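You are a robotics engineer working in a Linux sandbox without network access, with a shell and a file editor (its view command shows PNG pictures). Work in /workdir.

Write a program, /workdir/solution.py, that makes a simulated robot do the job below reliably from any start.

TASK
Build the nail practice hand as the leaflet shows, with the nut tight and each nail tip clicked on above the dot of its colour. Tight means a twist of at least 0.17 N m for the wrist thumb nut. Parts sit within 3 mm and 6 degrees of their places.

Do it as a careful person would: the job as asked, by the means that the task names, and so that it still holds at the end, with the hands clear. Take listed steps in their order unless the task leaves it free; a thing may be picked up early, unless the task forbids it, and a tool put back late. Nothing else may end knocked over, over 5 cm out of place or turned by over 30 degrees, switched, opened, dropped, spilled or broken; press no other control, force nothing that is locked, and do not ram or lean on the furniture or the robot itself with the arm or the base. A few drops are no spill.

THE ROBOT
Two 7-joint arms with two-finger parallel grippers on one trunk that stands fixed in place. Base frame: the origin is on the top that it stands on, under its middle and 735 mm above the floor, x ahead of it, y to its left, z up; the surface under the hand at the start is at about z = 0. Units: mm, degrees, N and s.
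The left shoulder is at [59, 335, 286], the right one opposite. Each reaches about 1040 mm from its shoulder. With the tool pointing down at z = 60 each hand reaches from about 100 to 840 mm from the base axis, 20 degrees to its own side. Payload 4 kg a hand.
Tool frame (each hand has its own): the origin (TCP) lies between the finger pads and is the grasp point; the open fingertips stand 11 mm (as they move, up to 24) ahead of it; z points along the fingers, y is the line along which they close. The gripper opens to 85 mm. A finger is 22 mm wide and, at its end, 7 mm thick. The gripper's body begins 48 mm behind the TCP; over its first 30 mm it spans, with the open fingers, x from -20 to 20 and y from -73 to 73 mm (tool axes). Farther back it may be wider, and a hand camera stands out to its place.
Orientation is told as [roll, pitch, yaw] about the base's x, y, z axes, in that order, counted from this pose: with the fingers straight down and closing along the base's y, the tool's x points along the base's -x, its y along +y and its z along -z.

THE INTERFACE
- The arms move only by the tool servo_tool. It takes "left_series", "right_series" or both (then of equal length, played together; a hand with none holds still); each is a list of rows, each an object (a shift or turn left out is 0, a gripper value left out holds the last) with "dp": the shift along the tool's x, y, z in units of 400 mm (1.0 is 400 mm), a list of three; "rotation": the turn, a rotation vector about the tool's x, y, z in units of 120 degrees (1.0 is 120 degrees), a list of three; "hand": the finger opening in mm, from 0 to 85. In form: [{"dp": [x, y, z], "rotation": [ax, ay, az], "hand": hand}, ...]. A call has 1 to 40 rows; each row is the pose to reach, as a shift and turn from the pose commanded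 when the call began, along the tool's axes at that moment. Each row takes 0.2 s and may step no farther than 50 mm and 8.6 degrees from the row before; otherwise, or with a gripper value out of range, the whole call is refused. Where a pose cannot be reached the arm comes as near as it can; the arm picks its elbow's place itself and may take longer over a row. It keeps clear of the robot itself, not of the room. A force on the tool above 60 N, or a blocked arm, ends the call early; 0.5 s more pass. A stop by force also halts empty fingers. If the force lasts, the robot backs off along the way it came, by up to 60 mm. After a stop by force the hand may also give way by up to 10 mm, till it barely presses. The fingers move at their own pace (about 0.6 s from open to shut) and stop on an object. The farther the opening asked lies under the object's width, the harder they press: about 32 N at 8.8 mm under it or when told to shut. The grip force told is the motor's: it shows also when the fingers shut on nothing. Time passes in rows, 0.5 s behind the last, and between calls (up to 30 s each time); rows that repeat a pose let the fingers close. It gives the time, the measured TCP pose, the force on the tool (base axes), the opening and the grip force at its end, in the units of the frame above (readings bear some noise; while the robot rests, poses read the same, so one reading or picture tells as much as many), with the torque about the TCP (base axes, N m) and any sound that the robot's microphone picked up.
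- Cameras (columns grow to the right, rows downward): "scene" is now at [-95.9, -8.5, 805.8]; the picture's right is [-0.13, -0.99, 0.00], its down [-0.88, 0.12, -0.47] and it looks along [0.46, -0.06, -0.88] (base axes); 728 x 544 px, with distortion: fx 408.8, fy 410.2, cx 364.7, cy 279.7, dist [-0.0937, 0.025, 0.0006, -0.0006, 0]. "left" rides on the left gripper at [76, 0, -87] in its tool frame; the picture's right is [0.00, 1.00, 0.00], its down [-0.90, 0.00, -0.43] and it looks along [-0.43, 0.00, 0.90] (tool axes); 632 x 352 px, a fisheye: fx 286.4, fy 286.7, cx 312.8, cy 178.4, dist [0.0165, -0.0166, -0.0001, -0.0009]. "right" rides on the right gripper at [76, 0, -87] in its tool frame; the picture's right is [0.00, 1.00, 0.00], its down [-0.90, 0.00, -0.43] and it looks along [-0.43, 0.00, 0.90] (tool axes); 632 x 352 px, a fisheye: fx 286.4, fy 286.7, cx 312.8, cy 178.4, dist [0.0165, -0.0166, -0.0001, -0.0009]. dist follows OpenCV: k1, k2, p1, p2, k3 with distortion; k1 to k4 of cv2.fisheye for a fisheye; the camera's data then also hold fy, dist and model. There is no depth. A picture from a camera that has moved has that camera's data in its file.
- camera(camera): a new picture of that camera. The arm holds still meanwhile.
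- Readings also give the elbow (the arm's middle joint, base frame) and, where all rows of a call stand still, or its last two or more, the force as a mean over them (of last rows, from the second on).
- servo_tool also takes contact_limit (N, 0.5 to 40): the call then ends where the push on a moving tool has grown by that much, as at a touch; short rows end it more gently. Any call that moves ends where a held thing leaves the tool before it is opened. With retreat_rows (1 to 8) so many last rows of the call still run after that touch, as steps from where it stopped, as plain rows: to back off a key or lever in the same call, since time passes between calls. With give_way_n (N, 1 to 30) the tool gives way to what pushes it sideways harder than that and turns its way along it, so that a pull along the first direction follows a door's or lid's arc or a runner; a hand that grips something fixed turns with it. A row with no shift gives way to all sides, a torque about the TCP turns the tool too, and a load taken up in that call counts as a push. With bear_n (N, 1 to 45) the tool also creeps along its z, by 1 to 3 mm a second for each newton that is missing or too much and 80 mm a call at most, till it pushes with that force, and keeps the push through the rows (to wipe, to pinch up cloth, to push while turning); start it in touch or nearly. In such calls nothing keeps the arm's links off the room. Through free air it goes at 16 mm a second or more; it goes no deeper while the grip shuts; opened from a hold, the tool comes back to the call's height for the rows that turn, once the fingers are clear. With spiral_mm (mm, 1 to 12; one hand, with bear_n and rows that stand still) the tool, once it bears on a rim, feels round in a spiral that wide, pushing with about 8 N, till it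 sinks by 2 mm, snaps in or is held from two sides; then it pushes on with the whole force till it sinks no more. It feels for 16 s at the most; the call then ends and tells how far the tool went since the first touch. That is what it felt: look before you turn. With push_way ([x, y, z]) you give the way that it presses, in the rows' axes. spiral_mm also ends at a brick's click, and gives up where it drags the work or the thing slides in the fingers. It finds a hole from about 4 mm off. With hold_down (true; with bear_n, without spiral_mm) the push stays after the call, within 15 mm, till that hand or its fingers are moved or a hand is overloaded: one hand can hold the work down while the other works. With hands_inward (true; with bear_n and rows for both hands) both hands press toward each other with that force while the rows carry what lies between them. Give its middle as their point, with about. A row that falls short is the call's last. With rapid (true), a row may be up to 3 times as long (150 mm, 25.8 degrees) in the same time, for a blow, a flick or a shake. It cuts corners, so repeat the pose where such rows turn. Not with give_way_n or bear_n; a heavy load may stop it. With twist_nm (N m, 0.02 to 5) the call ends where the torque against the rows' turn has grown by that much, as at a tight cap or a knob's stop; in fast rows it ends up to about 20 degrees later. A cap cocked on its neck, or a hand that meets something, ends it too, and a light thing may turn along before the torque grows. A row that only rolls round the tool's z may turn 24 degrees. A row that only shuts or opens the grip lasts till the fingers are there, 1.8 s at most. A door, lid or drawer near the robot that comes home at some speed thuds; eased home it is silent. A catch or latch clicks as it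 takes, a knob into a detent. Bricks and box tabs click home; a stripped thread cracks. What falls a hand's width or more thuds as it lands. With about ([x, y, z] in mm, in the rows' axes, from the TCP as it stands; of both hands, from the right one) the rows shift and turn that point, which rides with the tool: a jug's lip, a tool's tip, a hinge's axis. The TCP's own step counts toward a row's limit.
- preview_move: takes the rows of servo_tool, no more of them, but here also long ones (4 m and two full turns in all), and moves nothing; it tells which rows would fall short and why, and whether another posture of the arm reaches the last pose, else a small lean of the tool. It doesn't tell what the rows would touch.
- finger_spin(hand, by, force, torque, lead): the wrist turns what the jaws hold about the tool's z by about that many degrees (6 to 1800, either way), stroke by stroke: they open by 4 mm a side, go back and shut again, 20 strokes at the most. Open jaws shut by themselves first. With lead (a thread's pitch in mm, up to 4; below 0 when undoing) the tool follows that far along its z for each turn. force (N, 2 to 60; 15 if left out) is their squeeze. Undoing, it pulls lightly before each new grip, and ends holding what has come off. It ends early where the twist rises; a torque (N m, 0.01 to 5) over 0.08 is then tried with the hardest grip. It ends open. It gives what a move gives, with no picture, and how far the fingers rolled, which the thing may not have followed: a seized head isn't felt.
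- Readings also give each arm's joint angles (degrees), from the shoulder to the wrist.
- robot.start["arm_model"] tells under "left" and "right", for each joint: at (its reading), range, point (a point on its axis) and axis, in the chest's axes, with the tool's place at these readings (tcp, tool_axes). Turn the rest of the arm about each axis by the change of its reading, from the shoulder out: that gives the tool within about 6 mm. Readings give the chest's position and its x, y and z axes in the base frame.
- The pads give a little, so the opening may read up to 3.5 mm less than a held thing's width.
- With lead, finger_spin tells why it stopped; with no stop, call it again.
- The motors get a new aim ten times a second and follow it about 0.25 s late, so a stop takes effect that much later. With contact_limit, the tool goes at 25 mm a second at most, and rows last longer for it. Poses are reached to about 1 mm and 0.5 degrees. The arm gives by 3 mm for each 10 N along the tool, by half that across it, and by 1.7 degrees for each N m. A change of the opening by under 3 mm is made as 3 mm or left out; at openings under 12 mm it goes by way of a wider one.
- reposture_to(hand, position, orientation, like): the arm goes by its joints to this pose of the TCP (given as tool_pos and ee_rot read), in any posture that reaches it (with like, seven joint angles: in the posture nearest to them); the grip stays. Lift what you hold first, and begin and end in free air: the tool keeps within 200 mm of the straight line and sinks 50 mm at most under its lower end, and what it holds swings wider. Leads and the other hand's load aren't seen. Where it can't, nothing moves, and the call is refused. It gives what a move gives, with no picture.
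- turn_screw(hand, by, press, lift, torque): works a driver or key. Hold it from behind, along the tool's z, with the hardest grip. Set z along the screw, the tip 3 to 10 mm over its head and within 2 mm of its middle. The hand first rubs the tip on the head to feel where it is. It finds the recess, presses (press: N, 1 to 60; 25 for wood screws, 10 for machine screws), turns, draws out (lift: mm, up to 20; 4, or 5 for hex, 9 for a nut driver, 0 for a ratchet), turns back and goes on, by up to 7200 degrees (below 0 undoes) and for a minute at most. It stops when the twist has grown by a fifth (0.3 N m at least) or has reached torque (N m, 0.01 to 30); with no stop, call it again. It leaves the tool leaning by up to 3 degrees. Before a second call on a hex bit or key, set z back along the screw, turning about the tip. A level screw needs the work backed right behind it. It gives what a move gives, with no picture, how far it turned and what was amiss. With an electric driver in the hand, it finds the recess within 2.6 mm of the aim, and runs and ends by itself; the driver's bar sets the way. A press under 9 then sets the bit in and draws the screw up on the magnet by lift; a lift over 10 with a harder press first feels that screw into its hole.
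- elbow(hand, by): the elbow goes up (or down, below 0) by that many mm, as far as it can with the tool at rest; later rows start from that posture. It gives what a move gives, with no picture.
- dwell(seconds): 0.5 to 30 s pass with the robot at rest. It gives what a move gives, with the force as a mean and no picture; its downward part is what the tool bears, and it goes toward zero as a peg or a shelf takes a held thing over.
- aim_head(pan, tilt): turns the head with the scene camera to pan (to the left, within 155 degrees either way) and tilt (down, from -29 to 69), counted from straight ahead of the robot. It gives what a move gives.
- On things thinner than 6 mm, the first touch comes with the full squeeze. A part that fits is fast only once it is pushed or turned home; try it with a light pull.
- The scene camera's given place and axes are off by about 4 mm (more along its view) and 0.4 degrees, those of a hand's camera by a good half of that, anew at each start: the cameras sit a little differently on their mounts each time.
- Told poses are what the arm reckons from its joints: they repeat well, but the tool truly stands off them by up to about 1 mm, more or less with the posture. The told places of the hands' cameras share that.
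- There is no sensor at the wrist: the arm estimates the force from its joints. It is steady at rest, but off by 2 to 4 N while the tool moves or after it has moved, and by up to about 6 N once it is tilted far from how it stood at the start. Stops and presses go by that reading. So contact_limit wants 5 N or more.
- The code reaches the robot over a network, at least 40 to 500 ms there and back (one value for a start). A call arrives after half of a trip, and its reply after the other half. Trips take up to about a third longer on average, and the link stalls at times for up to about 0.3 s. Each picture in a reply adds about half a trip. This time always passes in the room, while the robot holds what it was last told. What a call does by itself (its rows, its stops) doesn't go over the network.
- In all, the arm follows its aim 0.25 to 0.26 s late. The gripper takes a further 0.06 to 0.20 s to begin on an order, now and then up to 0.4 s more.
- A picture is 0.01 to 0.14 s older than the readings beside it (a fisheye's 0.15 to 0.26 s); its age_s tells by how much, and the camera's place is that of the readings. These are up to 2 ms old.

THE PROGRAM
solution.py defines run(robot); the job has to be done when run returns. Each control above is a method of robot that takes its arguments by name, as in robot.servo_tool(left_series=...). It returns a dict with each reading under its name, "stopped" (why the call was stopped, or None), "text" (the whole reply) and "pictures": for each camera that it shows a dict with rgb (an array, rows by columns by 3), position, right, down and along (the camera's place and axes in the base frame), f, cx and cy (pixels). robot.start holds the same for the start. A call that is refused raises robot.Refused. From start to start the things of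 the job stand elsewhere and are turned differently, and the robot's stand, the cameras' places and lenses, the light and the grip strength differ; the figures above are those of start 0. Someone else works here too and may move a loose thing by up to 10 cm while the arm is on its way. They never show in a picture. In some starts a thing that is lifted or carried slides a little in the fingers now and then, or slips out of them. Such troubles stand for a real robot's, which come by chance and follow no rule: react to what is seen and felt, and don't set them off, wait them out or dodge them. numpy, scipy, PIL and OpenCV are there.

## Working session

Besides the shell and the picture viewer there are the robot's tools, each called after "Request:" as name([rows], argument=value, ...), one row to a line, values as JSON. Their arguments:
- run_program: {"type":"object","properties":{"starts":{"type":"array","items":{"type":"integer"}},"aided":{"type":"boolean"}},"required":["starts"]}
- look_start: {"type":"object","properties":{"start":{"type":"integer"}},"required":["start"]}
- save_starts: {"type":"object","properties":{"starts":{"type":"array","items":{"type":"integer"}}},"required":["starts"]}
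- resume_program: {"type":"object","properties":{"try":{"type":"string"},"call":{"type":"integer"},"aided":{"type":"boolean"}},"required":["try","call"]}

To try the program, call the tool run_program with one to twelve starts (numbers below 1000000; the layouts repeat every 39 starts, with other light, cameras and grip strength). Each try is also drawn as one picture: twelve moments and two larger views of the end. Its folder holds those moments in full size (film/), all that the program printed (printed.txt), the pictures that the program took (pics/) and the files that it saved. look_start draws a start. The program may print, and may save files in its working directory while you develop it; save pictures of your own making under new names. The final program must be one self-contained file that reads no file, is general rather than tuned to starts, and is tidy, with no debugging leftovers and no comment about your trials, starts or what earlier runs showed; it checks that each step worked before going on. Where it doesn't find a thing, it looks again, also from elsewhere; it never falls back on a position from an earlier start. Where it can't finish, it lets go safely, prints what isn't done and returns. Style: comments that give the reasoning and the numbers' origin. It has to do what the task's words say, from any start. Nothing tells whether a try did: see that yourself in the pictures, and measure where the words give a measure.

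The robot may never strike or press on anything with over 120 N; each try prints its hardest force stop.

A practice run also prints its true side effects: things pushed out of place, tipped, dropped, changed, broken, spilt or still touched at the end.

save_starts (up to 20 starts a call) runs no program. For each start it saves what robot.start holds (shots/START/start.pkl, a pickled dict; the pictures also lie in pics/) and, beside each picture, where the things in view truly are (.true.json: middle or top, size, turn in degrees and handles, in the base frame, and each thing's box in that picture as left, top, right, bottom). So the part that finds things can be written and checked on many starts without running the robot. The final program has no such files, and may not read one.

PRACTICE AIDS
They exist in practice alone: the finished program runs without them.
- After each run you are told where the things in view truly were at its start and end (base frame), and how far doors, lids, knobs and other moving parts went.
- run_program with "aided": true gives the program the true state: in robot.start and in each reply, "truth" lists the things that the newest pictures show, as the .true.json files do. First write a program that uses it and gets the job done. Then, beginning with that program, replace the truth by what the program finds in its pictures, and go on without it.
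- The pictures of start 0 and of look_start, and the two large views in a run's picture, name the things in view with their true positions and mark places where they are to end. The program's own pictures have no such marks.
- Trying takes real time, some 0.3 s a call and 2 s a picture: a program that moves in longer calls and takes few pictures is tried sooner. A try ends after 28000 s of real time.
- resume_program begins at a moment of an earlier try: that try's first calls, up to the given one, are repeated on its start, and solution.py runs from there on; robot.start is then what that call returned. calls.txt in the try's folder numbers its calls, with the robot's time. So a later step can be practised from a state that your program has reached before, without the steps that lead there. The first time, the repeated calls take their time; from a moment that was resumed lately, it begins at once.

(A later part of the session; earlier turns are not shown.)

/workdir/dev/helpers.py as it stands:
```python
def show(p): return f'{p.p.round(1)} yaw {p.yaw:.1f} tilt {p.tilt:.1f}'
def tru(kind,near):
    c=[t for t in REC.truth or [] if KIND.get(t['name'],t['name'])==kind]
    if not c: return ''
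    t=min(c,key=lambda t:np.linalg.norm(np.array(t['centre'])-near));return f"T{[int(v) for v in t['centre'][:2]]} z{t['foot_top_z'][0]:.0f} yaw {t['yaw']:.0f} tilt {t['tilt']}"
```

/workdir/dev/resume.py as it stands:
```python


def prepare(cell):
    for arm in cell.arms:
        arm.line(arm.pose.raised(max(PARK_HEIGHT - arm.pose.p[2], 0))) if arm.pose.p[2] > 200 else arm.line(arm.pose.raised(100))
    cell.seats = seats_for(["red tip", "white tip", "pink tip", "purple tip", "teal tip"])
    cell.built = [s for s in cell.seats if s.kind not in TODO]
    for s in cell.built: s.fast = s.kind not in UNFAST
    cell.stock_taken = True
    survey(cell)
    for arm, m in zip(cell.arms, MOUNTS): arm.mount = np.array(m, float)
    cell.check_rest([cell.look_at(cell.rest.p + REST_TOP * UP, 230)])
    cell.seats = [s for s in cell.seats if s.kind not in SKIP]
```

```bash
cd /workdir; wc -l src/*.py; cat tmp/opts9.py; cat mkr.sh mk.sh build.sh; ls runs | tail -20
```

```text
    30 src/00_head.py
   123 src/10_geometry.py
   277 src/20_vision.py
   149 src/25_parts.py
   263 src/30_find.py
   340 src/40_arm.py
   179 src/50_cell.py
   146 src/55_look.py
   121 src/60_grips.py
   143 src/65_plan.py
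   292 src/70_skills.py
   221 src/75_mount.py
   168 src/80_job.py
  2452 total
TODO=["red tip","white tip","pink tip","purple tip","teal tip"];UNFAST=[];SKIP=TODO[3:]
_set_on_tip=set_on_tip;DONE=set()
def set_on_tip(cell, arm, seat):
    if seat.kind in DONE: return _set_on_tip(cell, arm, seat)
    DONE.add(seat.kind)
    tool=aim_at(cell, arm, seat);along=(cell.rest * seat.pose).R[:, 1]
    if seat.kind=='pink tip':
        arm.line(tool.shifted(-3.8*along).raised(6),rest=2);arm.line(tool.shifted(-3.8*along).raised(1),step=2.0,rest=2,pressing=True)
    else:
        find_tenon(cell, arm, tool, along);s=(cell.rest*seat.pose).out((0,SOCKET,0))
        arm.line(flat(*s,8)*flat(*-s)*arm.pose,rest=2,pressing=True)
    let_go(arm,7.0);withdraw(arm)
#!/bin/bash
# ./mkr.sh 'TODO=[..];UNFAST=[];SKIP=[]'
cd /workdir; echo "$1" > tmp/opts.py; ./build.sh src/[0-8]*.py dev/helpers.py dev/resume.py tmp/opts.py dev/wrap.py
#!/bin/bash
cd /workdir; ./build.sh src/[0-8]*.py dev/helpers.py dev/wrap.py
#!/bin/bash
# ./build.sh file...  -> solution.py
cd /workdir; cat "$@" > solution.py; python3 -m py_compile solution.py && wc -l solution.py
020_start16
020_start17
020_start2
020_start25
020_start3
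020_start4
020_start5
020_start6
020_start8
021_start11
021_start12
021_start13
021_start15
021_start18
021_start19
021_start7
021_start9
022_start18
023_start18
024_start15
```

```bash
cd /workdir; cat src/75_mount.py src/80_job.py
```

```text
# --------------------------------------------------------------------------
# Putting the parts on
# --------------------------------------------------------------------------
NUT_LEAD_IN = 6.5  # a nut that is only set on the stud stands this much over its seat
PINCH_PUSH, PINCH_SINK = 26.0, 2.0  # a tip clicks within 1 mm; with more it is sliding up between the pads
NUT_TWIST = 0.24  # N m: the 0.17 asked for, and room for the error of the wrist's estimate


def seats_for(tips):
    """All seats in the leaflet's order; `tips` are the kinds of tip from the thumb to the little finger."""
    holes, middle = np.c_[PIN_HOLES[::-1], (0, 0)], np.zeros((1, 3))
    palm = Seat("palm", PALM_ON_REST, None, holes, STUD_TOP - REST_TOP)
    fingers = [Seat(kind, PALM_ON_REST * flat(*peg, LEDGE, direction) * flat(*-ring_of(kind)), palm,
                    np.array([ring_of(kind), tenon_of(kind)]), PEG_TOP - LEDGE) for kind, peg, direction, _ in DIGITS]
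    back = Seat("back", PALM_ON_REST.raised(BLOCK_TOP), None, holes, STUD_TOP - REST_TOP - BLOCK_TOP)
    nut = Seat("nut", back.pose * flat(*PIN_HOLES[1], BACK_TOP), back, middle, back.depth - BACK_TOP)
    nails = [Seat(tip, finger.pose * flat(0, tenon_of(finger.kind)[1] - SOCKET, NAIL_BED), finger, middle, 3.0)
             for tip, finger in zip(tips, fingers)]
    # The jaws need room beside a finger, so those that have the least between their neighbours go first.
    return [palm, *(fingers[k] for k in (4, 1, 0, 3, 2)), back, nut, *nails]


def sight_seat(cell, arm, hover, seat):
    """(true pose of the seat, last picture). The hand ends at `hover`."""
    pictures = cell.two_views(arm, hover, (cell.rest * seat.pose).out(seat.focus))
    rest = cell.confirm_rest(pictures)
    target = rest * seat.pose
    if seat.base:  # on their pins and in their cradles the parts have about a millimetre of play
        base, anchor = rest * seat.base.pose, target.out(seat.focus[0])
        found = cell.measure(pictures, seat.base, base, level_spread(1.5, turn=2.0), reach=4)
        print("  base", seat.base.kind, base.step_to(found.pose), f"{found.match:.2f} {found.seen:.2f}", tru(seat.base.kind, base.p), show(found.pose))  # DEV
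        if found.match < 0.35:
            raise Trouble(f"the {seat.base.kind} is not in its place")
        target = target.shifted(found.pose.out(base.into(anchor)) - anchor)
    if seat.kind == "nut":  # it has the least play of all
        stud = fit(pictures, SHAPES["stud"], target, level_spread(1.5, 0.05, 0.05), reach=2.5)
        print("  stud", target.step_to(stud.pose)[:2], f"{stud.match:.2f} {stud.seen:.2f}")  # DEV
        target = stud.pose if stud.match > 0.5 else target
    return target, pictures[-1]


def aim_at(cell, arm, seat):
    """Hover over the seat, and find the tool pose that puts the held part there."""
    target = cell.rest * seat.pose
    target, picture = sight_seat(cell, arm, levelled(target, CARRY_HEIGHT) * arm.held.pose.inverse(), seat)
    if in_hand(arm, picture) < 0.3:
        raise Trouble(f"the {seat.kind} has shifted in the jaws")
    return target * arm.held.pose.inverse()


def offsets_round(radius):
    """Sideways offsets to try in turn when a part misses its peg."""
    return [np.zeros(3)] + [radius * ring * toward(angle + 45 * ring) for ring in (1, 2) for angle in (0, 180, 90, 270)]


def set_on(cell, arm, seat):
    """Lower the held part onto its pins, peg or stud, and let go."""
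    proud = NUT_LEAD_IN + 1 if seat.kind == "nut" else 0.0
    for offset in [np.zeros(3)] + offsets_round(1.1):
        tool = aim_at(cell, arm, seat).shifted(offset)
        arm.line(tool.raised(seat.depth + 4), rest=1)
        free = arm.force  # DEV
        short = lower(arm, tool.raised(proud - 2.5)) - 2.5
        print("  down", round(short, 1), tool.step_to(arm.pose), arm.force - free, arm.reading("ft_torque"))  # DEV
        if short < 1.8:
            let_go(arm, 7.0)
            return withdraw(arm)
        arm.line(arm.aim.raised(seat.depth + 6))
    raise Trouble(f"the {seat.kind} doesn't go on")


def set_on_back(cell, part, holds, seat):
    """Carry the back with both hands, and steer it down over the stud and the guide pin by sight."""
    clamp = Clamp(cell, part, holds)
    hover = carry_poses(part.pose, cell.rest * seat.pose)[-1] * holds[0].tool
    target = sight_seat(cell, holds[0].arm, hover, seat)[0]  # first, for the back will hide the pins
    clamp.take()
    start = clamp.frame

    def steer(height, offset):
        """Gives how much higher the back ends than it should."""
        clamp.move(levelled(target.shifted(offset), height) * clamp.sight()[0].inverse() * clamp.frame, step=3.0)
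        return clamp.sight()[0].p[2] - height

    try:
        clamp.carry(target)
        cell.confirm_rest([clamp.sight()[1]])
        for offset in offsets_round(1.3)[:5]:
            steer(CARRY_HEIGHT - 4, offset)
            # The jaws end level with the back's underside, so it drops the last 4 mm onto the palm.
            if all(steer(height, offset) < 3.5 for height in (STUD_TOP - 7, GUIDE_TOP - 5)):
                return clamp.open()
            clamp.move(clamp.frame.raised(CARRY_HEIGHT - clamp.frame.p[2]), step=6.0)
        raise Trouble("the back doesn't go onto its pins")
    except Trouble:
        clamp.put_back(start)
        raise


def find_tenon(cell, arm, tool, along):
    """Touch the finger here and there till the held tip sinks over the tenon. Gives whether it has.

    Sunk it stands about 0.5 mm over `tool`, and on the tenon's top 1.7 mm more. Differences of height are felt
    much better than heights are seen, so the first touch misses on purpose.
    """
    snaps, heights = cell.snaps, []
    for offset in [3.5 * along, *offsets_round(1.2), 3.5 * along]:
        arm.line(tool.shifted(offset).raised(6), rest=2)
        free = arm.force  # DEV
        arm.line(tool.shifted(offset).raised(min(np.median(heights) - 3.3, -1) if heights else 0), step=2.0, rest=2, pressing=True)
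        touched = arm.pose
        heights.append(touched.p[2] - tool.p[2])
        print("  touch", tool.shifted(offset).step_to(arm.pose), arm.force - free, cell.snaps - snaps)  # DEV
        if cell.snaps > snaps or (heights[:-1] and heights[-1] < np.clip(max(heights) - 1.1, 1.1, 2.2)):
            return True
        arm.line(touched.raised(6 - heights[-1]), rest=1)
        if cell.snaps > snaps:  # it clicked at the last moment, and would take the whole hand along
            arm.line(touched, rest=1, pressing=True)
            return True
    return False


def set_on_tip(cell, arm, seat):
    """Find the tenon with the tip's socket, push the tip home and let go."""
    snaps, tool = cell.snaps, aim_at(cell, arm, seat)
    unloaded = arm.force
    if not find_tenon(cell, arm, tool, (cell.rest * seat.pose).R[:, 1]):
        arm.held.pose, cell.taken_from = arm.held.pose * HALF_TURN, cell.taken_from * HALF_TURN
        arm.held.either_way = False
        raise Trouble(f"the {seat.kind} finds no tenon, and may be the wrong way round")
    if cell.snaps == snaps:
        push(cell, arm, unloaded, PINCH_PUSH, PINCH_SINK)
    let_go(arm, 7.0)
    withdraw(arm)
    seat.fast = cell.snaps > snaps


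def bears_tip(picture, kind, pose):
    """A bare finger's end has much the outline of a nail tip, so the colour has to tell."""
    top = tip_colour(picture, pose)
    if kind != "white tip":
        return colour_gaps(top)[kind] < 1.25
    skin = np.median(picture.colours(picture.pixels(pose.out(circle(0, 22, 2, 2.5, 8)))[None])[0], 0)
    top, skin = ((colour - colour.mean()) / colour.max() for colour in (top, skin))
    return np.linalg.norm(top - skin) > 0.5 * np.linalg.norm(skin)


def sits(cell, seat, pictures):
    """The part's true pose if it is seen at its seat, else None."""
    pose = cell.confirm_rest(pictures) * seat.pose
    heights = (0, NUT_LEAD_IN) if seat.kind == "nut" else (0, 5) if seat.kind == "back" else (0,)
    found = best_of(cell.measure(pictures, seat, pose.raised(height), level_spread(2, 1.5, 3), reach=3) for height in heights)
    if seat.kind in TIPS:  # till it has clicked, it can turn by some 10 degrees on its tenon
        found = cell.measure(pictures, seat, found.pose, level_spread(1.5, 1.0, 10), reach=2.5)
    print("  sits", seat.kind, pose.step_to(found.pose), f"{found.match:.2f} {found.seen:.2f}", tru(seat.kind, found.pose.p), "wanted", show(pose), seat.kind in TIPS and bears_tip(pictures[-1], seat.kind, found.pose))  # DEV
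    if found.match < 0.42 or differ(found.pose, pose, *((6, 20) if seat.kind in TIPS else (3, 6))):
        return None
    return found.pose if seat.kind not in TIPS or bears_tip(pictures[-1], seat.kind, found.pose) else None


def approach_seated(cell, seat, holds, opening):
    """Hover over a part that is on its seat, with the easiest of the holds. Gives (that hold, the part's true pose)."""
    pose = cell.rest * seat.pose
    holds = usable(cell, seat, pose, holds, margin=0.3)
    if not holds:
        raise Trouble(f"no arm gets at the {seat.kind} on the hand")
    hold = holds[0]
    pose = sits(cell, seat, cell.two_views(hold.arm, (pose * hold.tool).raised(HOVER), pose.out(seat.focus), opening))
    if pose is None:
        raise Trouble(f"the {seat.kind} is not on its seat")
    return hold, levelled(pose)


def tighten(cell, seat):
    """Spin the nut down its 6 turns of thread, 1 mm each, till the twist is reached."""
    hold, pose = approach_seated(cell, seat, [hold for hold in pinches(cell, "nut") if hold.mounts], 35.0)
    arm, tool = hold.arm, pose * hold.tool
    if lower(arm, tool) > 1.5:
        raise Trouble("the jaws don't get down beside the nut")
    for _ in range(6):
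        reply = arm.command("finger_spin", by=1800, force=20, torque=NUT_TWIST, lead=1.0)
        print("  spin", arm.pose.p, arm.force, tool.p)  # DEV
        if reply["stopped"]:
            break
    arm.set_jaws(max(arm.opening, 32))
    withdraw(arm)
    pose = sits(cell, seat, [cell.photo(arm)])
    if "torque asked for" not in (reply["stopped"] or "") or pose is None or pose.p[2] > seat.pose.p[2] + 3:
        raise Trouble(f"the nut is not tight: {reply['stopped']}")


def set_on_anew(cell, seat):
    """Take a tip off its finger again, and set it on once more."""
    hold, pose = approach_seated(cell, seat, [hold for hold in pinches(cell, seat.kind) if hold.mounts], 23.0)
    if lower(hold.arm, pose * hold.tool) > 1.5:
        raise Trouble(f"the jaws don't get down beside the {seat.kind}")
    cell.built.remove(seat)
    cell.loose.append(Part(seat.kind, pose, either_way=False))
    grasp(cell, cell.loose[-1], hold)
    set_on_tip(cell, hold.arm, seat)
    cell.built.append(seat)


def press_home(cell, seat):
    """Press a tip that has not clicked in the jaws; a push fit takes 45 N at the most."""
    for tries_left in (2, 1, 0):
        hold, pose = approach_seated(cell, seat, presses(cell, seat.kind), 0.0)
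        if not (tries_left and differ(pose, cell.rest * seat.pose, 2.5, 3.5)):
            break
        set_on_anew(cell, seat)  # for it would click on as askew as it sits
        if seat.fast:
            return
    snaps = cell.snaps
    arm, tool = hold.arm, pose * hold.tool
    lower(arm, tool.raised(4))
    push(cell, arm, arm.force, 46.0)
    arm.line(tool.raised(HOVER), step=10.0, rest=1)
    if cell.snaps == snaps:
        raise Trouble(f"the {seat.kind} doesn't click on")


# --------------------------------------------------------------------------
# The job
# --------------------------------------------------------------------------
MOST_TROUBLES, MOST_ROUNDS = 7, 25  # for one part


def prepare(cell):
    """Find the large things, calibrate the hands' cameras on the rest, and read its dots."""
    for arm in cell.arms:  # nothing is known of the table yet, so go straight up first
        arm.line(arm.pose.raised(max(PARK_HEIGHT - arm.pose.p[2], 0)))
    for attempts_left in (3, 2, 1, 0):
        try:
            survey(cell)
            cell.seats = seats_for(read_dots(cell, [picture for arm in cell.arms for picture in calibrate(cell, arm)]))
            return
        except Trouble as trouble:
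            if not attempts_left:
                raise
            print(f"Looking again: {trouble}.")


def next_move(cell, seat):
    """The next thing to do toward filling this seat."""
    if not cell.stock_taken:  # all parts have to be known, for the jaws must keep clear of them
        for tray in cell.trays:
            glance(cell, tray.pose.p, 270)
        search(cell, KIT, (250,))
        cell.stock_taken = True
    search(cell, [seat.kind], (250, 180))
    parts = sorted((part for part in cell.loose if part.kind == seat.kind), key=lambda part: -part.score)
    if not parts:
        cell.mirages.clear()
        raise Trouble(f"the {seat.kind} is not to be found")
    errands = [Errand(cell, part, seat.pose) for part in parts[:cell.wanted()[seat.kind]]]
    for margin in (2.0, 1.0, 0.3):
        moves = [move for errand in errands if (move := errand.next_move(margin))]
        if moves:
            return min(moves, key=lambda move: move.how != "mount")
    # Other parts may be in the way: take the nearest one elsewhere.
    place = parts[0].pose.p
    for other in sorted(cell.loose, key=lambda part: np.linalg.norm(part.pose.p - place))[1:5]:
        its_seat = next(each for each in cell.seats if each.kind == other.kind)
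        if np.linalg.norm(other.pose.p - place) < 280 and (move := Errand(cell, other, its_seat.pose).stopover(1.0, place)):
            return move
    cell.forget(parts[0])
    raise Trouble(f"no arm gets hold of the {seat.kind}")


def carry_out(cell, move, seat):
    part, hold = move.part, move.holds[0]
    print(f"-- {move.how} {part.kind}", [(h.arm.side, np.round(heading_and_lean(part.pose * h.tool)).tolist()) for h in move.holds], move.goal and show(move.goal), len(REC.log))  # DEV
    if move.how == "slide":
        return slide(cell, part, hold, move.goal)
    if part.kind == "back":
        set_on_back(cell, part, move.holds, seat)
    else:
        pick(cell, part, hold)
        if move.how == "carry":
            return put_down(cell, hold.arm, move.goal)
        if part.overturned:
            return turn_over(cell, hold.arm)
        (set_on_tip if part.kind in TIPS else set_on)(cell, hold.arm, seat)
    cell.built.append(seat)
    if sits(cell, seat, [cell.photo(hold.arm)]) is None:
        raise Trouble(f"the {seat.kind} is not seen on its seat")


def free_hands(cell):
    """Put back what is held, or else set it down on the spot, and lift the hands clear."""
    for arm in cell.arms:
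        if arm.held:
            try:
                put_down(cell, arm, cell.taken_from)
            except Trouble as trouble:
                print(f"Letting go here: {trouble}.")
        if arm.held:
            lower(arm, arm.pose.raised(-150))
            cell.last_seen[arm.held.kind] = let_go(arm, 8.0).pose.p
        if arm.lowest(arm.pose, arm.opening) < CARRY_HEIGHT:
            if arm.reading("gripper_force") > 5:
                arm.set_jaws(min(arm.opening + 8, WIDE_OPEN))
            withdraw(arm, 50)


def inspect(cell, seat):
    """Whether the part is on its seat, seen from close by with empty hands."""
    picture = cell.look_at((cell.rest * seat.pose).p, 160)
    return picture is not None and sits(cell, seat, [picture]) is not None


def recover(cell, seat):
    """After a trouble: empty the hands, find the rest again, and see whether the part is on or not."""
    free_hands(cell)
    for attempts_left in (2, 1, 0):
        try:
            survey(cell)
            picture = cell.look_at(cell.rest.p + REST_TOP * UP, 230)
            if picture:
                cell.check_rest([picture])
            break
        except Trouble as trouble:
            if not attempts_left:
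                raise Lost(trouble) from None
    if seat in cell.built:
        cell.built.remove(seat)
    if inspect(cell, seat):
        cell.built.append(seat)
    cell.upset = False


def install(cell, seat):
    """Fetch a part, put it on and fasten it, however many tries that takes within reason."""
    troubles = 0
    for arm in cell.arms:
        arm.setbacks.clear()
    for _ in range(MOST_ROUNDS):
        try:
            if cell.upset:
                recover(cell, seat)
            if seat not in cell.built:
                carry_out(cell, next_move(cell, seat), seat)
            if seat in cell.built:
                if not seat.fast and seat.kind in ("nut", *TIPS):
                    (tighten if seat.kind == "nut" else press_home)(cell, seat)
                seat.fast = True
                return
        except Lost:
            raise
        except Outdated as news:
            print(f"Planning anew: {news}.")
        except Trouble as trouble:
            print(f"Trying again: {trouble}.")
            for arm in cell.arms:
                arm.setbacks.append(arm.aim.R)
            troubles, cell.upset = troubles + 1, True
            if troubles == MOST_TROUBLES:
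                break
    raise Trouble(f"the {seat.kind} could not be put on")


def stand_clear(cell):
    try:
        free_hands(cell)
        for arm in cell.arms:
            arm.park()
    except Trouble as trouble:
        print(f"The arms stay where they are: {trouble}.")


def run(robot):
    cell = Cell(robot)
    try:
        prepare(cell)
        for seat in cell.seats:
            print("==", seat.kind, len(REC.log))  # DEV
            try:
                install(cell, seat)
            except Trouble as trouble:
                if seat.kind not in TIPS or isinstance(trouble, Lost):  # no later step needs a tip
                    raise
                print(f"Going on without it: {trouble}.")
    except Trouble as trouble:
        print(f"Stopping: {trouble}.")
    stand_clear(cell)
    left = [seat.kind for seat in cell.seats if not (seat.fast and seat in cell.built)] if cell.seats else KIT
    print(f"Not done: {', '.join(left)}." if left else "The hand is built, its nut tight and all tips clicked on.")
```

```bash
cd /workdir; cat dev/resume.py; grep -n "^==" runs/021_start9/printed.txt; echo 'MOUNTS=[[-1.4,-1.2,-1.7,-.1,0,0],[1.7,-.5,.6,-.1,.3,0]]' >> tmp/opts9.py; ./mkr.sh "$(cat tmp/opts9.py)"; sed -n 404,410p runs/021_start9/calls.txt | cut -c1-160
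```

```text
def prepare(cell):
    for arm in cell.arms:
        arm.line(arm.pose.raised(max(PARK_HEIGHT - arm.pose.p[2], 0))) if arm.pose.p[2] > 200 else arm.line(arm.pose.raised(100))
    cell.seats = seats_for(["red tip", "white tip", "pink tip", "purple tip", "teal tip"])
    cell.built = [s for s in cell.seats if s.kind not in TODO]
    for s in cell.built: s.fast = s.kind not in UNFAST
    cell.stock_taken = True
    survey(cell)
    for arm, m in zip(cell.arms, MOUNTS): arm.mount = np.array(m, float)
    cell.check_rest([cell.look_at(cell.rest.p + REST_TOP * UP, 230)])
    cell.seats = [s for s in cell.seats if s.kind not in SKIP]
15:== palm 43
42:== little finger 91
55:== finger 115
68:== thumb 143
81:== finger 167
95:== long finger 195
109:== back 219
182:== nut 330
234:== red tip 407
253:== white tip 441
289:== pink tip 502
309:== purple tip 539
337:== teal tip 584
2516 solution.py
404 956.9 s finger_spin
405 958.5 s servo_tool
406 958.9 s camera
407 963.3 s servo_tool
408 965.2 s servo_tool
409 966.4 s servo_tool
410 970.9 s servo_tool
```

```bash
cd /workdir; cat src/70_skills.py
```

```text
# --------------------------------------------------------------------------
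# Handling the loose parts
# --------------------------------------------------------------------------
HOVER = 40.0  # over a hold: the pads clear the parts, and the camera still sees them large


def measure_lying(cell, part, pictures):
    """Measure a loose part from close by; what turns out to be something else is struck off the list."""
    guess = levelled(part.pose, cell.ground(part.pose.p))
    pictures = cell.masked(pictures, guess.p, part)
    found = fit_lying(pictures, part.kind, guess)
    if part.kind in TIPS and part.either_way:
        turned = fit_lying(pictures, part.kind, levelled(found.pose, guess.p[2]) * HALF_TURN)
        print(f"  ways {merit(found):.3f} {merit(turned):.3f}")  # DEV
        found = turned if merit(turned) > merit(found) + 0.02 else found
    print("  located", part.kind, show(found.pose), f"{found.match:.2f} {found.seen:.2f} {found.scatter:.2f}", tru(part.kind, part.pose.p))  # DEV
    if found.match < least_match(part.kind, 0) - 0.15:
        cell.forget(part, mirage=True)
        raise Outdated(f"the {part.kind} is not where it was")
    part.pose = flat(*found.pose.p, guess.yaw if part.kind == "nut" else found.pose.yaw)  # the nut is round
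    part.score = found.match
    clear = [picture for picture in pictures if picture.shows(part.pose.out(footprint(part.kind))).all()]
    if part.kind in TIPS and clear:
        gaps = colour_gaps(tip_colour(clear[0], part.pose))
        likeliest = min((kind for kind in TIPS if kind in cell.wanted()), key=gaps.get)
        print("  colour", {k: round(float(v), 1) for k, v in gaps.items() if v < 2})  # DEV
        if gaps[likeliest] < gaps[part.kind] - 0.5:
            part.kind = likeliest
            raise Outdated(f"seen from close by, this is the {likeliest}")
        was_overturned, lying = part.overturned, levelled(part.pose, guess.p[2])
        part.overturned = any(shows_socket(picture, part.kind, lying) for picture in clear)
        if part.overturned:
            part.pose = lying
        if part.overturned != was_overturned:
            raise Outdated(f"the {part.kind} lies the other way up")


def locate(cell, part, hold, opening):
    """Measure a loose part and what lies round it, and end hovering over the hold."""
    planned = part.pose
    pictures = cell.two_views(hold.arm, (planned * hold.tool).raised(HOVER), planned.out(points_of(part.kind)), opening)
    take_stock(cell, pictures[0], but=part)
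    measure_lying(cell, part, pictures)
    if differ(planned, part.pose, 4, 8):
        raise Outdated(f"the {part.kind} lies otherwise than planned for")


def lower(arm, goal, limit=8.0):
    """Go down to the goal till something is met. Gives the height left to go."""
    if arm.aim.p[2] - goal.p[2] > 22:
        arm.line(goal.raised(16), contact_limit=limit + 6, step=20.0)
    if arm.pose.p[2] - goal.p[2] < 22:
        arm.line(goal, step=4.0, rest=1, contact_limit=limit)
    return arm.pose.p[2] - goal.p[2]


def withdraw(arm, height=HOVER):
    arm.line(arm.pose.raised(height), rest=1, step=15.0)


def roomy_opening(cell, part, pose, hold):
    """As wide as the things round the part allow."""
    play = next((play for play in (14, 10) if jaw_gap(cell, part, pose * hold.tool, hold.width, play) > 1.5), 6)
    return min(hold.width + play, WIDE_OPEN)


def grasp(cell, part, hold):
    """Close the jaws on a loose part, measure how it sits between them, and lift it."""
    arm = hold.arm
    arm.follow([arm.aim] * 3, opening=max(hold.width - 15, 0), pressing=True)  # 9 mm under it gives the full grip
    if abs(arm.opening - hold.width) > 2.5:
        cell.forget(part, mirage=True)
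        raise Trouble(f"the jaws closed to {arm.opening} mm on the {part.kind}")
    # Closing shifts and turns the part only toward the middle between the jaws.
    found = cell.measure([cell.photo(arm)], part, part.pose, [0.5, 2, 0.05, 0.05, 0.05, 4], 3, axes=turn_z(arm.pose.yaw))
    print("  gripped", arm.opening, arm.reading("gripper_force"), part.pose.step_to(found.pose), f"{found.match:.2f}")  # DEV
    cell.forget(part)
    arm.held, arm.grip, part.pose = part, arm.opening, arm.pose.inverse() * found.pose
    arm.line(arm.aim.raised(HOVER), step=12.0)


def pick(cell, part, hold):
    """Take a part from where it lies."""
    arm = hold.arm
    locate(cell, part, hold, roomy_opening(cell, part, part.pose, hold))
    if not usable(cell, part, part.pose, [hold], margin=0.2):
        raise Outdated(f"there is no room for the jaws beside the {part.kind}")
    arm.set_jaws(roomy_opening(cell, part, part.pose, hold))
    tool = part.pose * hold.tool
    if lower(arm, tool) > 1.5:
        raise Trouble(f"the jaws don't get down beside the {part.kind}")
    print("  at grip", tool.step_to(arm.pose), arm.force)  # DEV
    if part.kind in TIPS:  # pictures tell its height to a millimetre only, a touch on the ground to a third of that
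        arm.line(tool.raised(-3.5), step=2.0, rest=1, pressing=True)
        rise = (arm.lowest(arm.pose, arm.opening) - part.pose.p[2]) * UP
        print("  ground", rise[2].round(1), arm.force, round(part.pose.p[2], 1))  # DEV
        part.pose = part.pose.shifted(rise)
        arm.line(tool.shifted(rise), rest=2, pressing=True)
    cell.taken_from = part.pose
    grasp(cell, part, hold)


def in_hand(arm, picture):
    """Measure the held part anew: it may have slid along the pads, or swung between them. Gives the match."""
    part, solids = arm.held, SHAPES[arm.held.kind]
    picture, guess, axes = picture.without(solids), arm.pose * part.pose, turn_z(arm.pose.yaw)
    # A tip shifts by a millimetre or so as it is lifted, and is too small for a picture to tell its height and pitch.
    creep, swing = (2.0, 0.1) if part.kind in TIPS else (0.4, 1.0)
    found = fit([picture], solids, guess, [creep, 0.6, 0.2 * swing, 0.5, swing, 1], reach=2, axes=axes)
    slid = fit([picture], solids, guess, [5, 1, 2 * swing, 1, 8 * swing, 2], reach=8, axes=axes)
    slid = fit([picture], solids, slid.pose, [2, 1, swing, 1, 4 * swing, 1], reach=2.5, axes=axes)
    for f in (found, slid): d = guess.step_to(f.pose); print("  in hand", d[:3] @ axes, d[3:] @ axes, f"{f.match:.2f} {f.seen:.2f} {f.scatter:.2f}", show(f.pose), tru(part.kind, guess.p))  # DEV
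    if slid.match > found.match + 0.12:
        found = slid
    part.pose = arm.pose.inverse() * found.pose
    return found.match


def let_go(arm, play):
    """Take off any push, then open the jaws a little. Gives the part, with its pose in the base frame."""
    part, tool = arm.held, arm.pose
    if np.linalg.norm(arm.aim.p - tool.p) > 2:
        arm.line(tool, rest=1, pressing=True)
    arm.held, part.pose = None, tool * part.pose
    arm.follow([tool] * 3, opening=min(arm.grip + play, WIDE_OPEN), pressing=True)
    return part


def put_down(cell, arm, pose):
    cell.go(arm, pose.raised(HOVER) * arm.held.pose.inverse())
    in_hand(arm, cell.photo(arm))
    lower(arm, pose.raised(-1.5) * arm.held.pose.inverse(), limit=6.0)
    part = let_go(arm, 8.0)
    part.pose = levelled(part.pose, pose.p[2])
    cell.loose.append(part)
    withdraw(arm)


def turn_over(cell, arm):
    """Lean the tool the other way and let go. Turned by 115 degrees, the tip topples from its end onto its underside."""
    def cost_of(tool):
        landing, camera = circle(*tool.p[:2], TRAY_FLOOR + 4, 30), circle(*tool.out(CAMERA_ON_TOOL)[:2], TRAY_RIM + 2, 35)
        if cell.gap(np.vstack([landing, camera])) < 1.5:
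            return np.inf
        return arm.discomfort(tool, 25.0) + np.linalg.norm(tool.p - arm.pose.p) / 30

    tools = [tool_pose(tray.pose.out((x, y, 0)), heading, -50) for tray in cell.trays
             for x in (-60, 0, 60) for y in (-50, 0, 50) for heading in range(0, 360, 30)]
    tool = min((tool.raised(TRAY_FLOOR + 4 - arm.lowest(tool, arm.grip)) for tool in tools), key=cost_of)
    if np.isinf(cost_of(tool)):
        raise Trouble(f"there is no room to turn the {arm.held.kind} over")
    cell.go(arm, tool.raised(HOVER))
    lower(arm, tool)
    part = let_go(arm, 5.0)
    cell.last_seen[part.kind] = part.pose.p
    withdraw(arm)


def push(cell, arm, unloaded, force, most=np.inf):
    """Push straight down till the force is reached, a snap is heard, or the tool has sunk by `most`."""
    snaps, start = cell.snaps, arm.pose
    for _ in range(14):
        load = arm.force - unloaded
        if cell.snaps > snaps or load[2] > force - 2 or start.p[2] - arm.pose.p[2] > most:
            break
        # The arm gives 3.3 N a mm at most. It also bends sideways under load, which would jam a fit if not followed.
        shift = np.r_[0.2 * load[:2], -np.clip((force - load[2]) / 3.3, 1.5, 4)]
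        arm.line(arm.aim.shifted(shift), step=1.5, rest=2, pressing=True)
        print("  push", arm.pose.p, arm.force - unloaded, cell.snaps - snaps)  # DEV


def slide(cell, part, hold, goal):
    """Slide a part by pressing on it: the pads hold on it better than it does on the ground."""
    arm = hold.arm
    locate(cell, part, hold, hold.width)
    start, top, goal = part.pose, part.pose * hold.tool, levelled(goal, part.pose.p[2])
    if lower(arm, top.raised(3)) > 2:
        raise Trouble(f"the jaws meet something over the {part.kind}")
    unloaded = arm.force
    arm.line(top.raised(-3 if part.kind in TIPS else -4), step=2.0, rest=2, pressing=True)  # the arm gives: some 5 N
    path = between(start, goal, 6.0, 2.0)
    if part.kind in LARGE:
        push(cell, arm, unloaded, 12.0)  # so that its own weight adds little to its friction
        if abs(wrap(goal.yaw - start.yaw)) > 0.3 * np.linalg.norm(goal.p - start.p):
            # On the spot the ground resists a turn more than the pads can, but hardly while the part goes in circles.
            path = [pose.shifted(np.clip(cell.gap(pose.out(footprint(part.kind)), but=part) - 2, 0, 7) * toward(45 * k))
                    for k, pose in enumerate(path)]
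    print("  pressed", top.step_to(arm.pose), arm.force - unloaded)  # DEV
    pressed = start.inverse() * arm.aim
    rows = [pose * pressed for pose in path + [goal] * 3]
    for k in range(0, len(rows), 40):
        if arm.follow(rows[k:k + 40], pressing=True):
            break
    print("  slid", start.step_to(goal), arm.force - unloaded)  # DEV
    withdraw(arm)
    part.pose = goal
    cell.forget(part)  # it may have lagged behind
    glance(cell, goal.p, 220)
    print("  now", show(goal), tru(part.kind, goal.p))  # DEV


class Clamp:
    """The back between both hands. `frame` is the pose that they are told to hold it at."""

    def __init__(self, cell, part, holds):
        self.cell, self.part, self.holds, self.frame = cell, part, holds, part.pose
        self.arms = [hold.arm for hold in holds]
        middles = [hold.tool.out((0, 0, fingertip_reach(hold.width))) * (1, 1, 0) for hold in holds]
        inward = (middles[1] - middles[0]) / np.linalg.norm(middles[1] - middles[0])
        self.inward, self.gap = [inward, -inward], CLAMP_PLAY
        self.unloaded = None  # the force readings before the hands close in

    def tools(self, frame, gap):
        return [frame * hold.tool.shifted(-gap * way) for hold, way in zip(self.holds, self.inward)]

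    def move(self, frame, gap=None, step=12.0, **options):
        frames = between(self.frame, frame, step, 3.0)
        stages = list(zip(frames, np.linspace(self.gap, self.gap if gap is None else gap, len(frames) + 1)[1:]))
        for k in range(0, len(stages), 30):
            self.frame, self.gap = stages[k:k + 30][-1]
            rows = [self.tools(*stage) for stage in stages[k:k + 30]] + [self.tools(self.frame, self.gap)] * 3
            series = {f"{arm.side}_series": arm.rows(poses) for arm, poses in zip(self.arms, zip(*rows))}
            stopped = self.cell.call("servo_tool", **series, **options)["stopped"]
            for arm, tool in zip(self.arms, rows[-1]):
                arm.aim = arm.pose if stopped else tool
            if stopped:
                raise Trouble(f"the hands were stopped round the back: {stopped}")
        print("  clamp", show(frame), round(self.gap, 1), *[(arm.aim.step_to(arm.pose), arm.force) for arm in self.arms])  # DEV

    def squeeze(self):
        return np.mean([(unloaded - arm.force) @ (self.frame.R @ way)
                        for arm, unloaded, way in zip(self.arms, self.unloaded, self.inward)])

    def take(self):
        (lead, mate), cell, part = self.arms, self.cell, self.part
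        locate(cell, part, self.holds[0], CLAMP_OPENING)
        if not all(usable(cell, part, part.pose, [hold], play=0, margin=2.0) for hold in self.holds):
            raise Outdated("there is no room for the jaws beside the back")
        self.frame = part.pose.raised(HOVER)
        near, far = self.tools(self.frame, self.gap)
        lead.line(near)
        if not mate.travel(self.tools(self.frame.raised(25), 30.0)[1], CLAMP_OPENING):
            raise Trouble(f"the {mate.side} arm finds no way to the back")
        mate.line(far)
        self.move(part.pose.raised(14))
        self.move(part.pose, step=4.0, contact_limit=10)
        self.unloaded = [arm.force for arm in self.arms]
        for gap in (-3.0, -6.0, -8.0, -10.0):  # the arms give by about half a millimetre a newton
            self.move(self.frame, gap=gap)
            print("  squeeze", round(self.squeeze(), 1))  # DEV
            if self.squeeze() > 13:
                break
        found = cell.measure([cell.photo(lead)], part, part.pose, level_spread(2, height=0.05, turn=3), reach=4)
        print("  clamped", part.pose.step_to(found.pose), f"{found.match:.2f} {found.seen:.2f}")  # DEV
        if self.squeeze() < 6 or found.match < 0.45:
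            self.open()
            raise Trouble("the hands get no hold of the back")
        cell.forget(part)
        lead.held, lead.grip, part.pose = part, 0.0, lead.pose.inverse() * found.pose

    def carry(self, goal):
        """To over the goal, by way of the carrying height."""
        path = carry_poses(self.frame, goal)
        self.move(path[0])
        self.sight()
        self.move(path[-1])

    def sight(self):
        """(true pose of the back, picture)."""
        lead, solids = self.arms[0], SHAPES["back"]
        picture, guess = self.cell.photo(lead), lead.pose * self.part.pose
        found = fit([picture.without(solids)], solids, guess, [2, 2, 2, 2, 2, 2], reach=5)
        print("  back", guess.step_to(found.pose), f"{found.match:.2f} {found.seen:.2f} squeeze {self.squeeze():.0f}", show(found.pose), tru("back", found.pose.p))  # DEV
        if found.match < 0.4 or found.pose.tilt > 12:
            raise Trouble("the back has slipped between the hands")
        self.part.pose = lead.pose.inverse() * found.pose
        return found.pose, picture

    def put_back(self, place):
        path = carry_poses(self.frame, place)
        try:
            for pose in (path[0], path[-1], place.raised(3)):
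                self.move(pose)
        finally:
            self.open()

    def open(self):
        self.arms[0].held = None
        self.move(self.frame, gap=CLAMP_PLAY)
        self.move(self.frame.raised(50))
```

Request:
resume_program(try="021_start9", call=406, aided=true)

```text
start 9: the program ran to its end; ended at 1834 s after 454 calls; force stops 0; side effects: none; picture: runs/025_start9/film.png
truly, at the start (base frame, mm): practice hand rest middle [349.0, 197.0, 31.0], turned -173.0 degrees; palm piece middle [329.0, 444.0, 16.0], turned -115.0 degrees; practice thumb middle [402.0, -134.0, 12.0], turned -90.0 degrees; practice finger middle [411.0, 13.0, 12.0], turned -90.0 degrees; practice long finger middle [418.0, -85.0, 12.0], turned -90.0 degrees; practice finger middle [422.0, -181.0, 12.0], turned 100.0 degrees; practice little finger middle [404.0, -36.0, 12.0], turned -90.0 degrees; hand back piece middle [384.0, 562.0, 10.0], turned -115.0 degrees; red nail tip middle [315.0, -36.0, 8.0], turned -90.0 degrees; white nail tip middle [281.0, -164.0, 8.0], turned -65.0 degrees; pink nail tip middle [315.0, 13.0, 8.0], turned -90.0 degrees; purple nail tip middle [312.0, -235.0, 4.0], turned 104.0 degrees; teal nail tip middle [236.0, -225.0, 4.0], turned -75.0 degrees; wrist thumb nut middle [285.0, 591.0, 11.0], turned 120.0 degrees; finger parts tray middle [385.0, -85.0, 5.0], turned -90.0 degrees; practice hand leaflet middle [661.0, 175.0, 133.0], turned -87.0 degrees
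truly, at the end (base frame, mm): practice hand rest middle [348.0, 196.0, 31.0], turned -174.0 degrees; palm piece middle [365.0, 151.0, 26.0], turned -174.0 degrees; practice thumb middle [304.0, 160.0, 34.0], turned -118.0 degrees; practice finger middle [318.0, 225.0, 34.0], turned -154.0 degrees; practice long finger middle [342.0, 242.0, 35.0], turned -169.0 degrees; practice finger middle [378.0, 234.0, 34.0], turned 177.0 degrees; practice little finger middle [409.0, 220.0, 34.0], turned 160.0 degrees; hand back piece middle [365.0, 151.0, 44.0], turned -174.0 degrees; red nail tip middle [279.0, 173.0, 41.0], turned -118.0 degrees; white nail tip middle [302.0, 257.0, 41.0], turned -155.0 degrees; pink nail tip middle [334.0, 284.0, 42.0], turned -167.0 degrees; purple nail tip middle [312.0, -235.0, 4.0], turned 104.0 degrees; teal nail tip middle [236.0, -225.0, 4.0], turned -75.0 degrees; wrist thumb nut middle [373.0, 118.0, 57.0], turned -50.0 degrees; palm parts tray middle [328.0, 518.0, 5.0], turned -115.0 degrees
64(0.64)), 'grey tray': ('[386.1 -85.1  -0. ] yaw 90.1 tilt 0.0', np.float64(0.95))}
  rest [348.  196.2  -0.1] yaw -173.8 tilt 0.0 0.96 0.55 T[348, 196] z0 yaw -174 tilt 0
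  rest [347.8 196.6  -0.1] yaw -173.8 tilt 0.0 0.91 0.57 T[348, 196] z0 yaw -174 tilt 0
  sits pink tip [ 1.6 -2.3  0.7  0.   0.   4. ] 0.42 1.00 T[360, 408] z4 yaw 157 tilt 180 wanted [335.5 284.   36.4] yaw -167.9 tilt 0.0 False
-- mount pink tip [('left', [-112.0, 65.0])] None 395
  stock [] dropped []
  ways 0.546 0.278
  located pink tip [359.6 406.3   4.3] yaw -23.7 tilt 0.0 0.93 1.00 0.38 T[360, 408] z4 yaw 157 tilt 180
  colour {'pink tip': 0.4}
  at grip [ 0.   0.4 -0.3  0.1  0.1  0.1] [-1.2  0.1  1.3]
  ground -0.3 [-2.3  0.1  6.1] 4.0
  gripped 14.1 27.4 [-0.3 -0.5  0.   0.  -0.   0.6] 0.90
search ['pink tip'] 250 [330. 450.   0.] 748
  tray green tray [327.2 517.3  -0.1] yaw 65.2 tilt 0.0 0.97 0.82 T[328, 518] z0 yaw -115 tilt 0
  stock [('pink tip', [347.0, 442.0], 0.93)] dropped []
-- mount pink tip [('left', [-180.0, 0.0])] None 419
elbow left [  28.8   52.1   74.4  118.7  -59.8   61.3 -103.6]
  -> [   7.    33.3   34.   118.   -30.2   37.6 -132.9]
  stock [('pink tip', [348.0, 442.0], 0.93)] dropped []
  ways 0.519 0.284
  located pink tip [348.  442.1   4.2] yaw -90.0 tilt 0.0 0.92 1.00 0.41 T[348, 442] z4 yaw -90 tilt 0
  colour {'pink tip': 0.5}
  at grip [-0.2  0.  -0.1 -0.1 -0.1 -0.2] [-0.4 -0.2  0.5]
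  ground -0.2 [-1.2 -1.   6.1] 4.2
  gripped 14.1 26.4 [ 0.  -0.4  0.   0.  -0.  -0.5] 0.89
  rest [348.  195.7   0.1] yaw -173.8 tilt 0.0 0.90 0.62 T[348, 196] z0 yaw -174 tilt 0
  base long finger [ 1.1 -1.   0.   0.   0.   0.1] 0.92 0.50 T[346, 240] z26 yaw -168 tilt 0 [345.7 240.1  26.1] yaw -167.8 tilt 0.0
  in hand [0.5 0.2 0. ] [ 0. -0.  0.] 0.93 0.50 0.33 [335.7 283.2  70.1] yaw -167.9 tilt 0.1 T[336, 283] z70 yaw -167 tilt 0
  in hand [0.5 0.3 0. ] [ 0.1 -0.1  0. ] 0.90 0.52 0.35 [335.7 283.2  70.1] yaw -167.9 tilt 0.2 T[336, 283] z70 yaw -167 tilt 0
  touch [ 0.5  0.1  2.9 -0.2  0.   0.1] [-0.1 -1.2  7.7] 0
  touch [-1.2  0.9  0.3  0.3 -0.   0.1] [-1.2  2.   3.2] 0
  [446] servo_tool heard: snap
  push [336.3 282.5  59.4] [-1.9  1.   5.7] 1
  rest [348.2 195.3  -0.1] yaw -173.8 tilt 0.0 0.90 0.57 T[348, 196] z0 yaw -174 tilt 0
  sits pink tip [-1.7  2.   2.1 -0.  -0.  -1. ] 0.72 1.00 T[334, 284] z37 yaw -167 tilt 1 wanted [335.8 282.7  36.4] yaw -167.9 tilt 0.0 True
The hand is built, its nut tight and all tips clicked on.
calls 455 real 1011 cpu 86 t 1833.6
```

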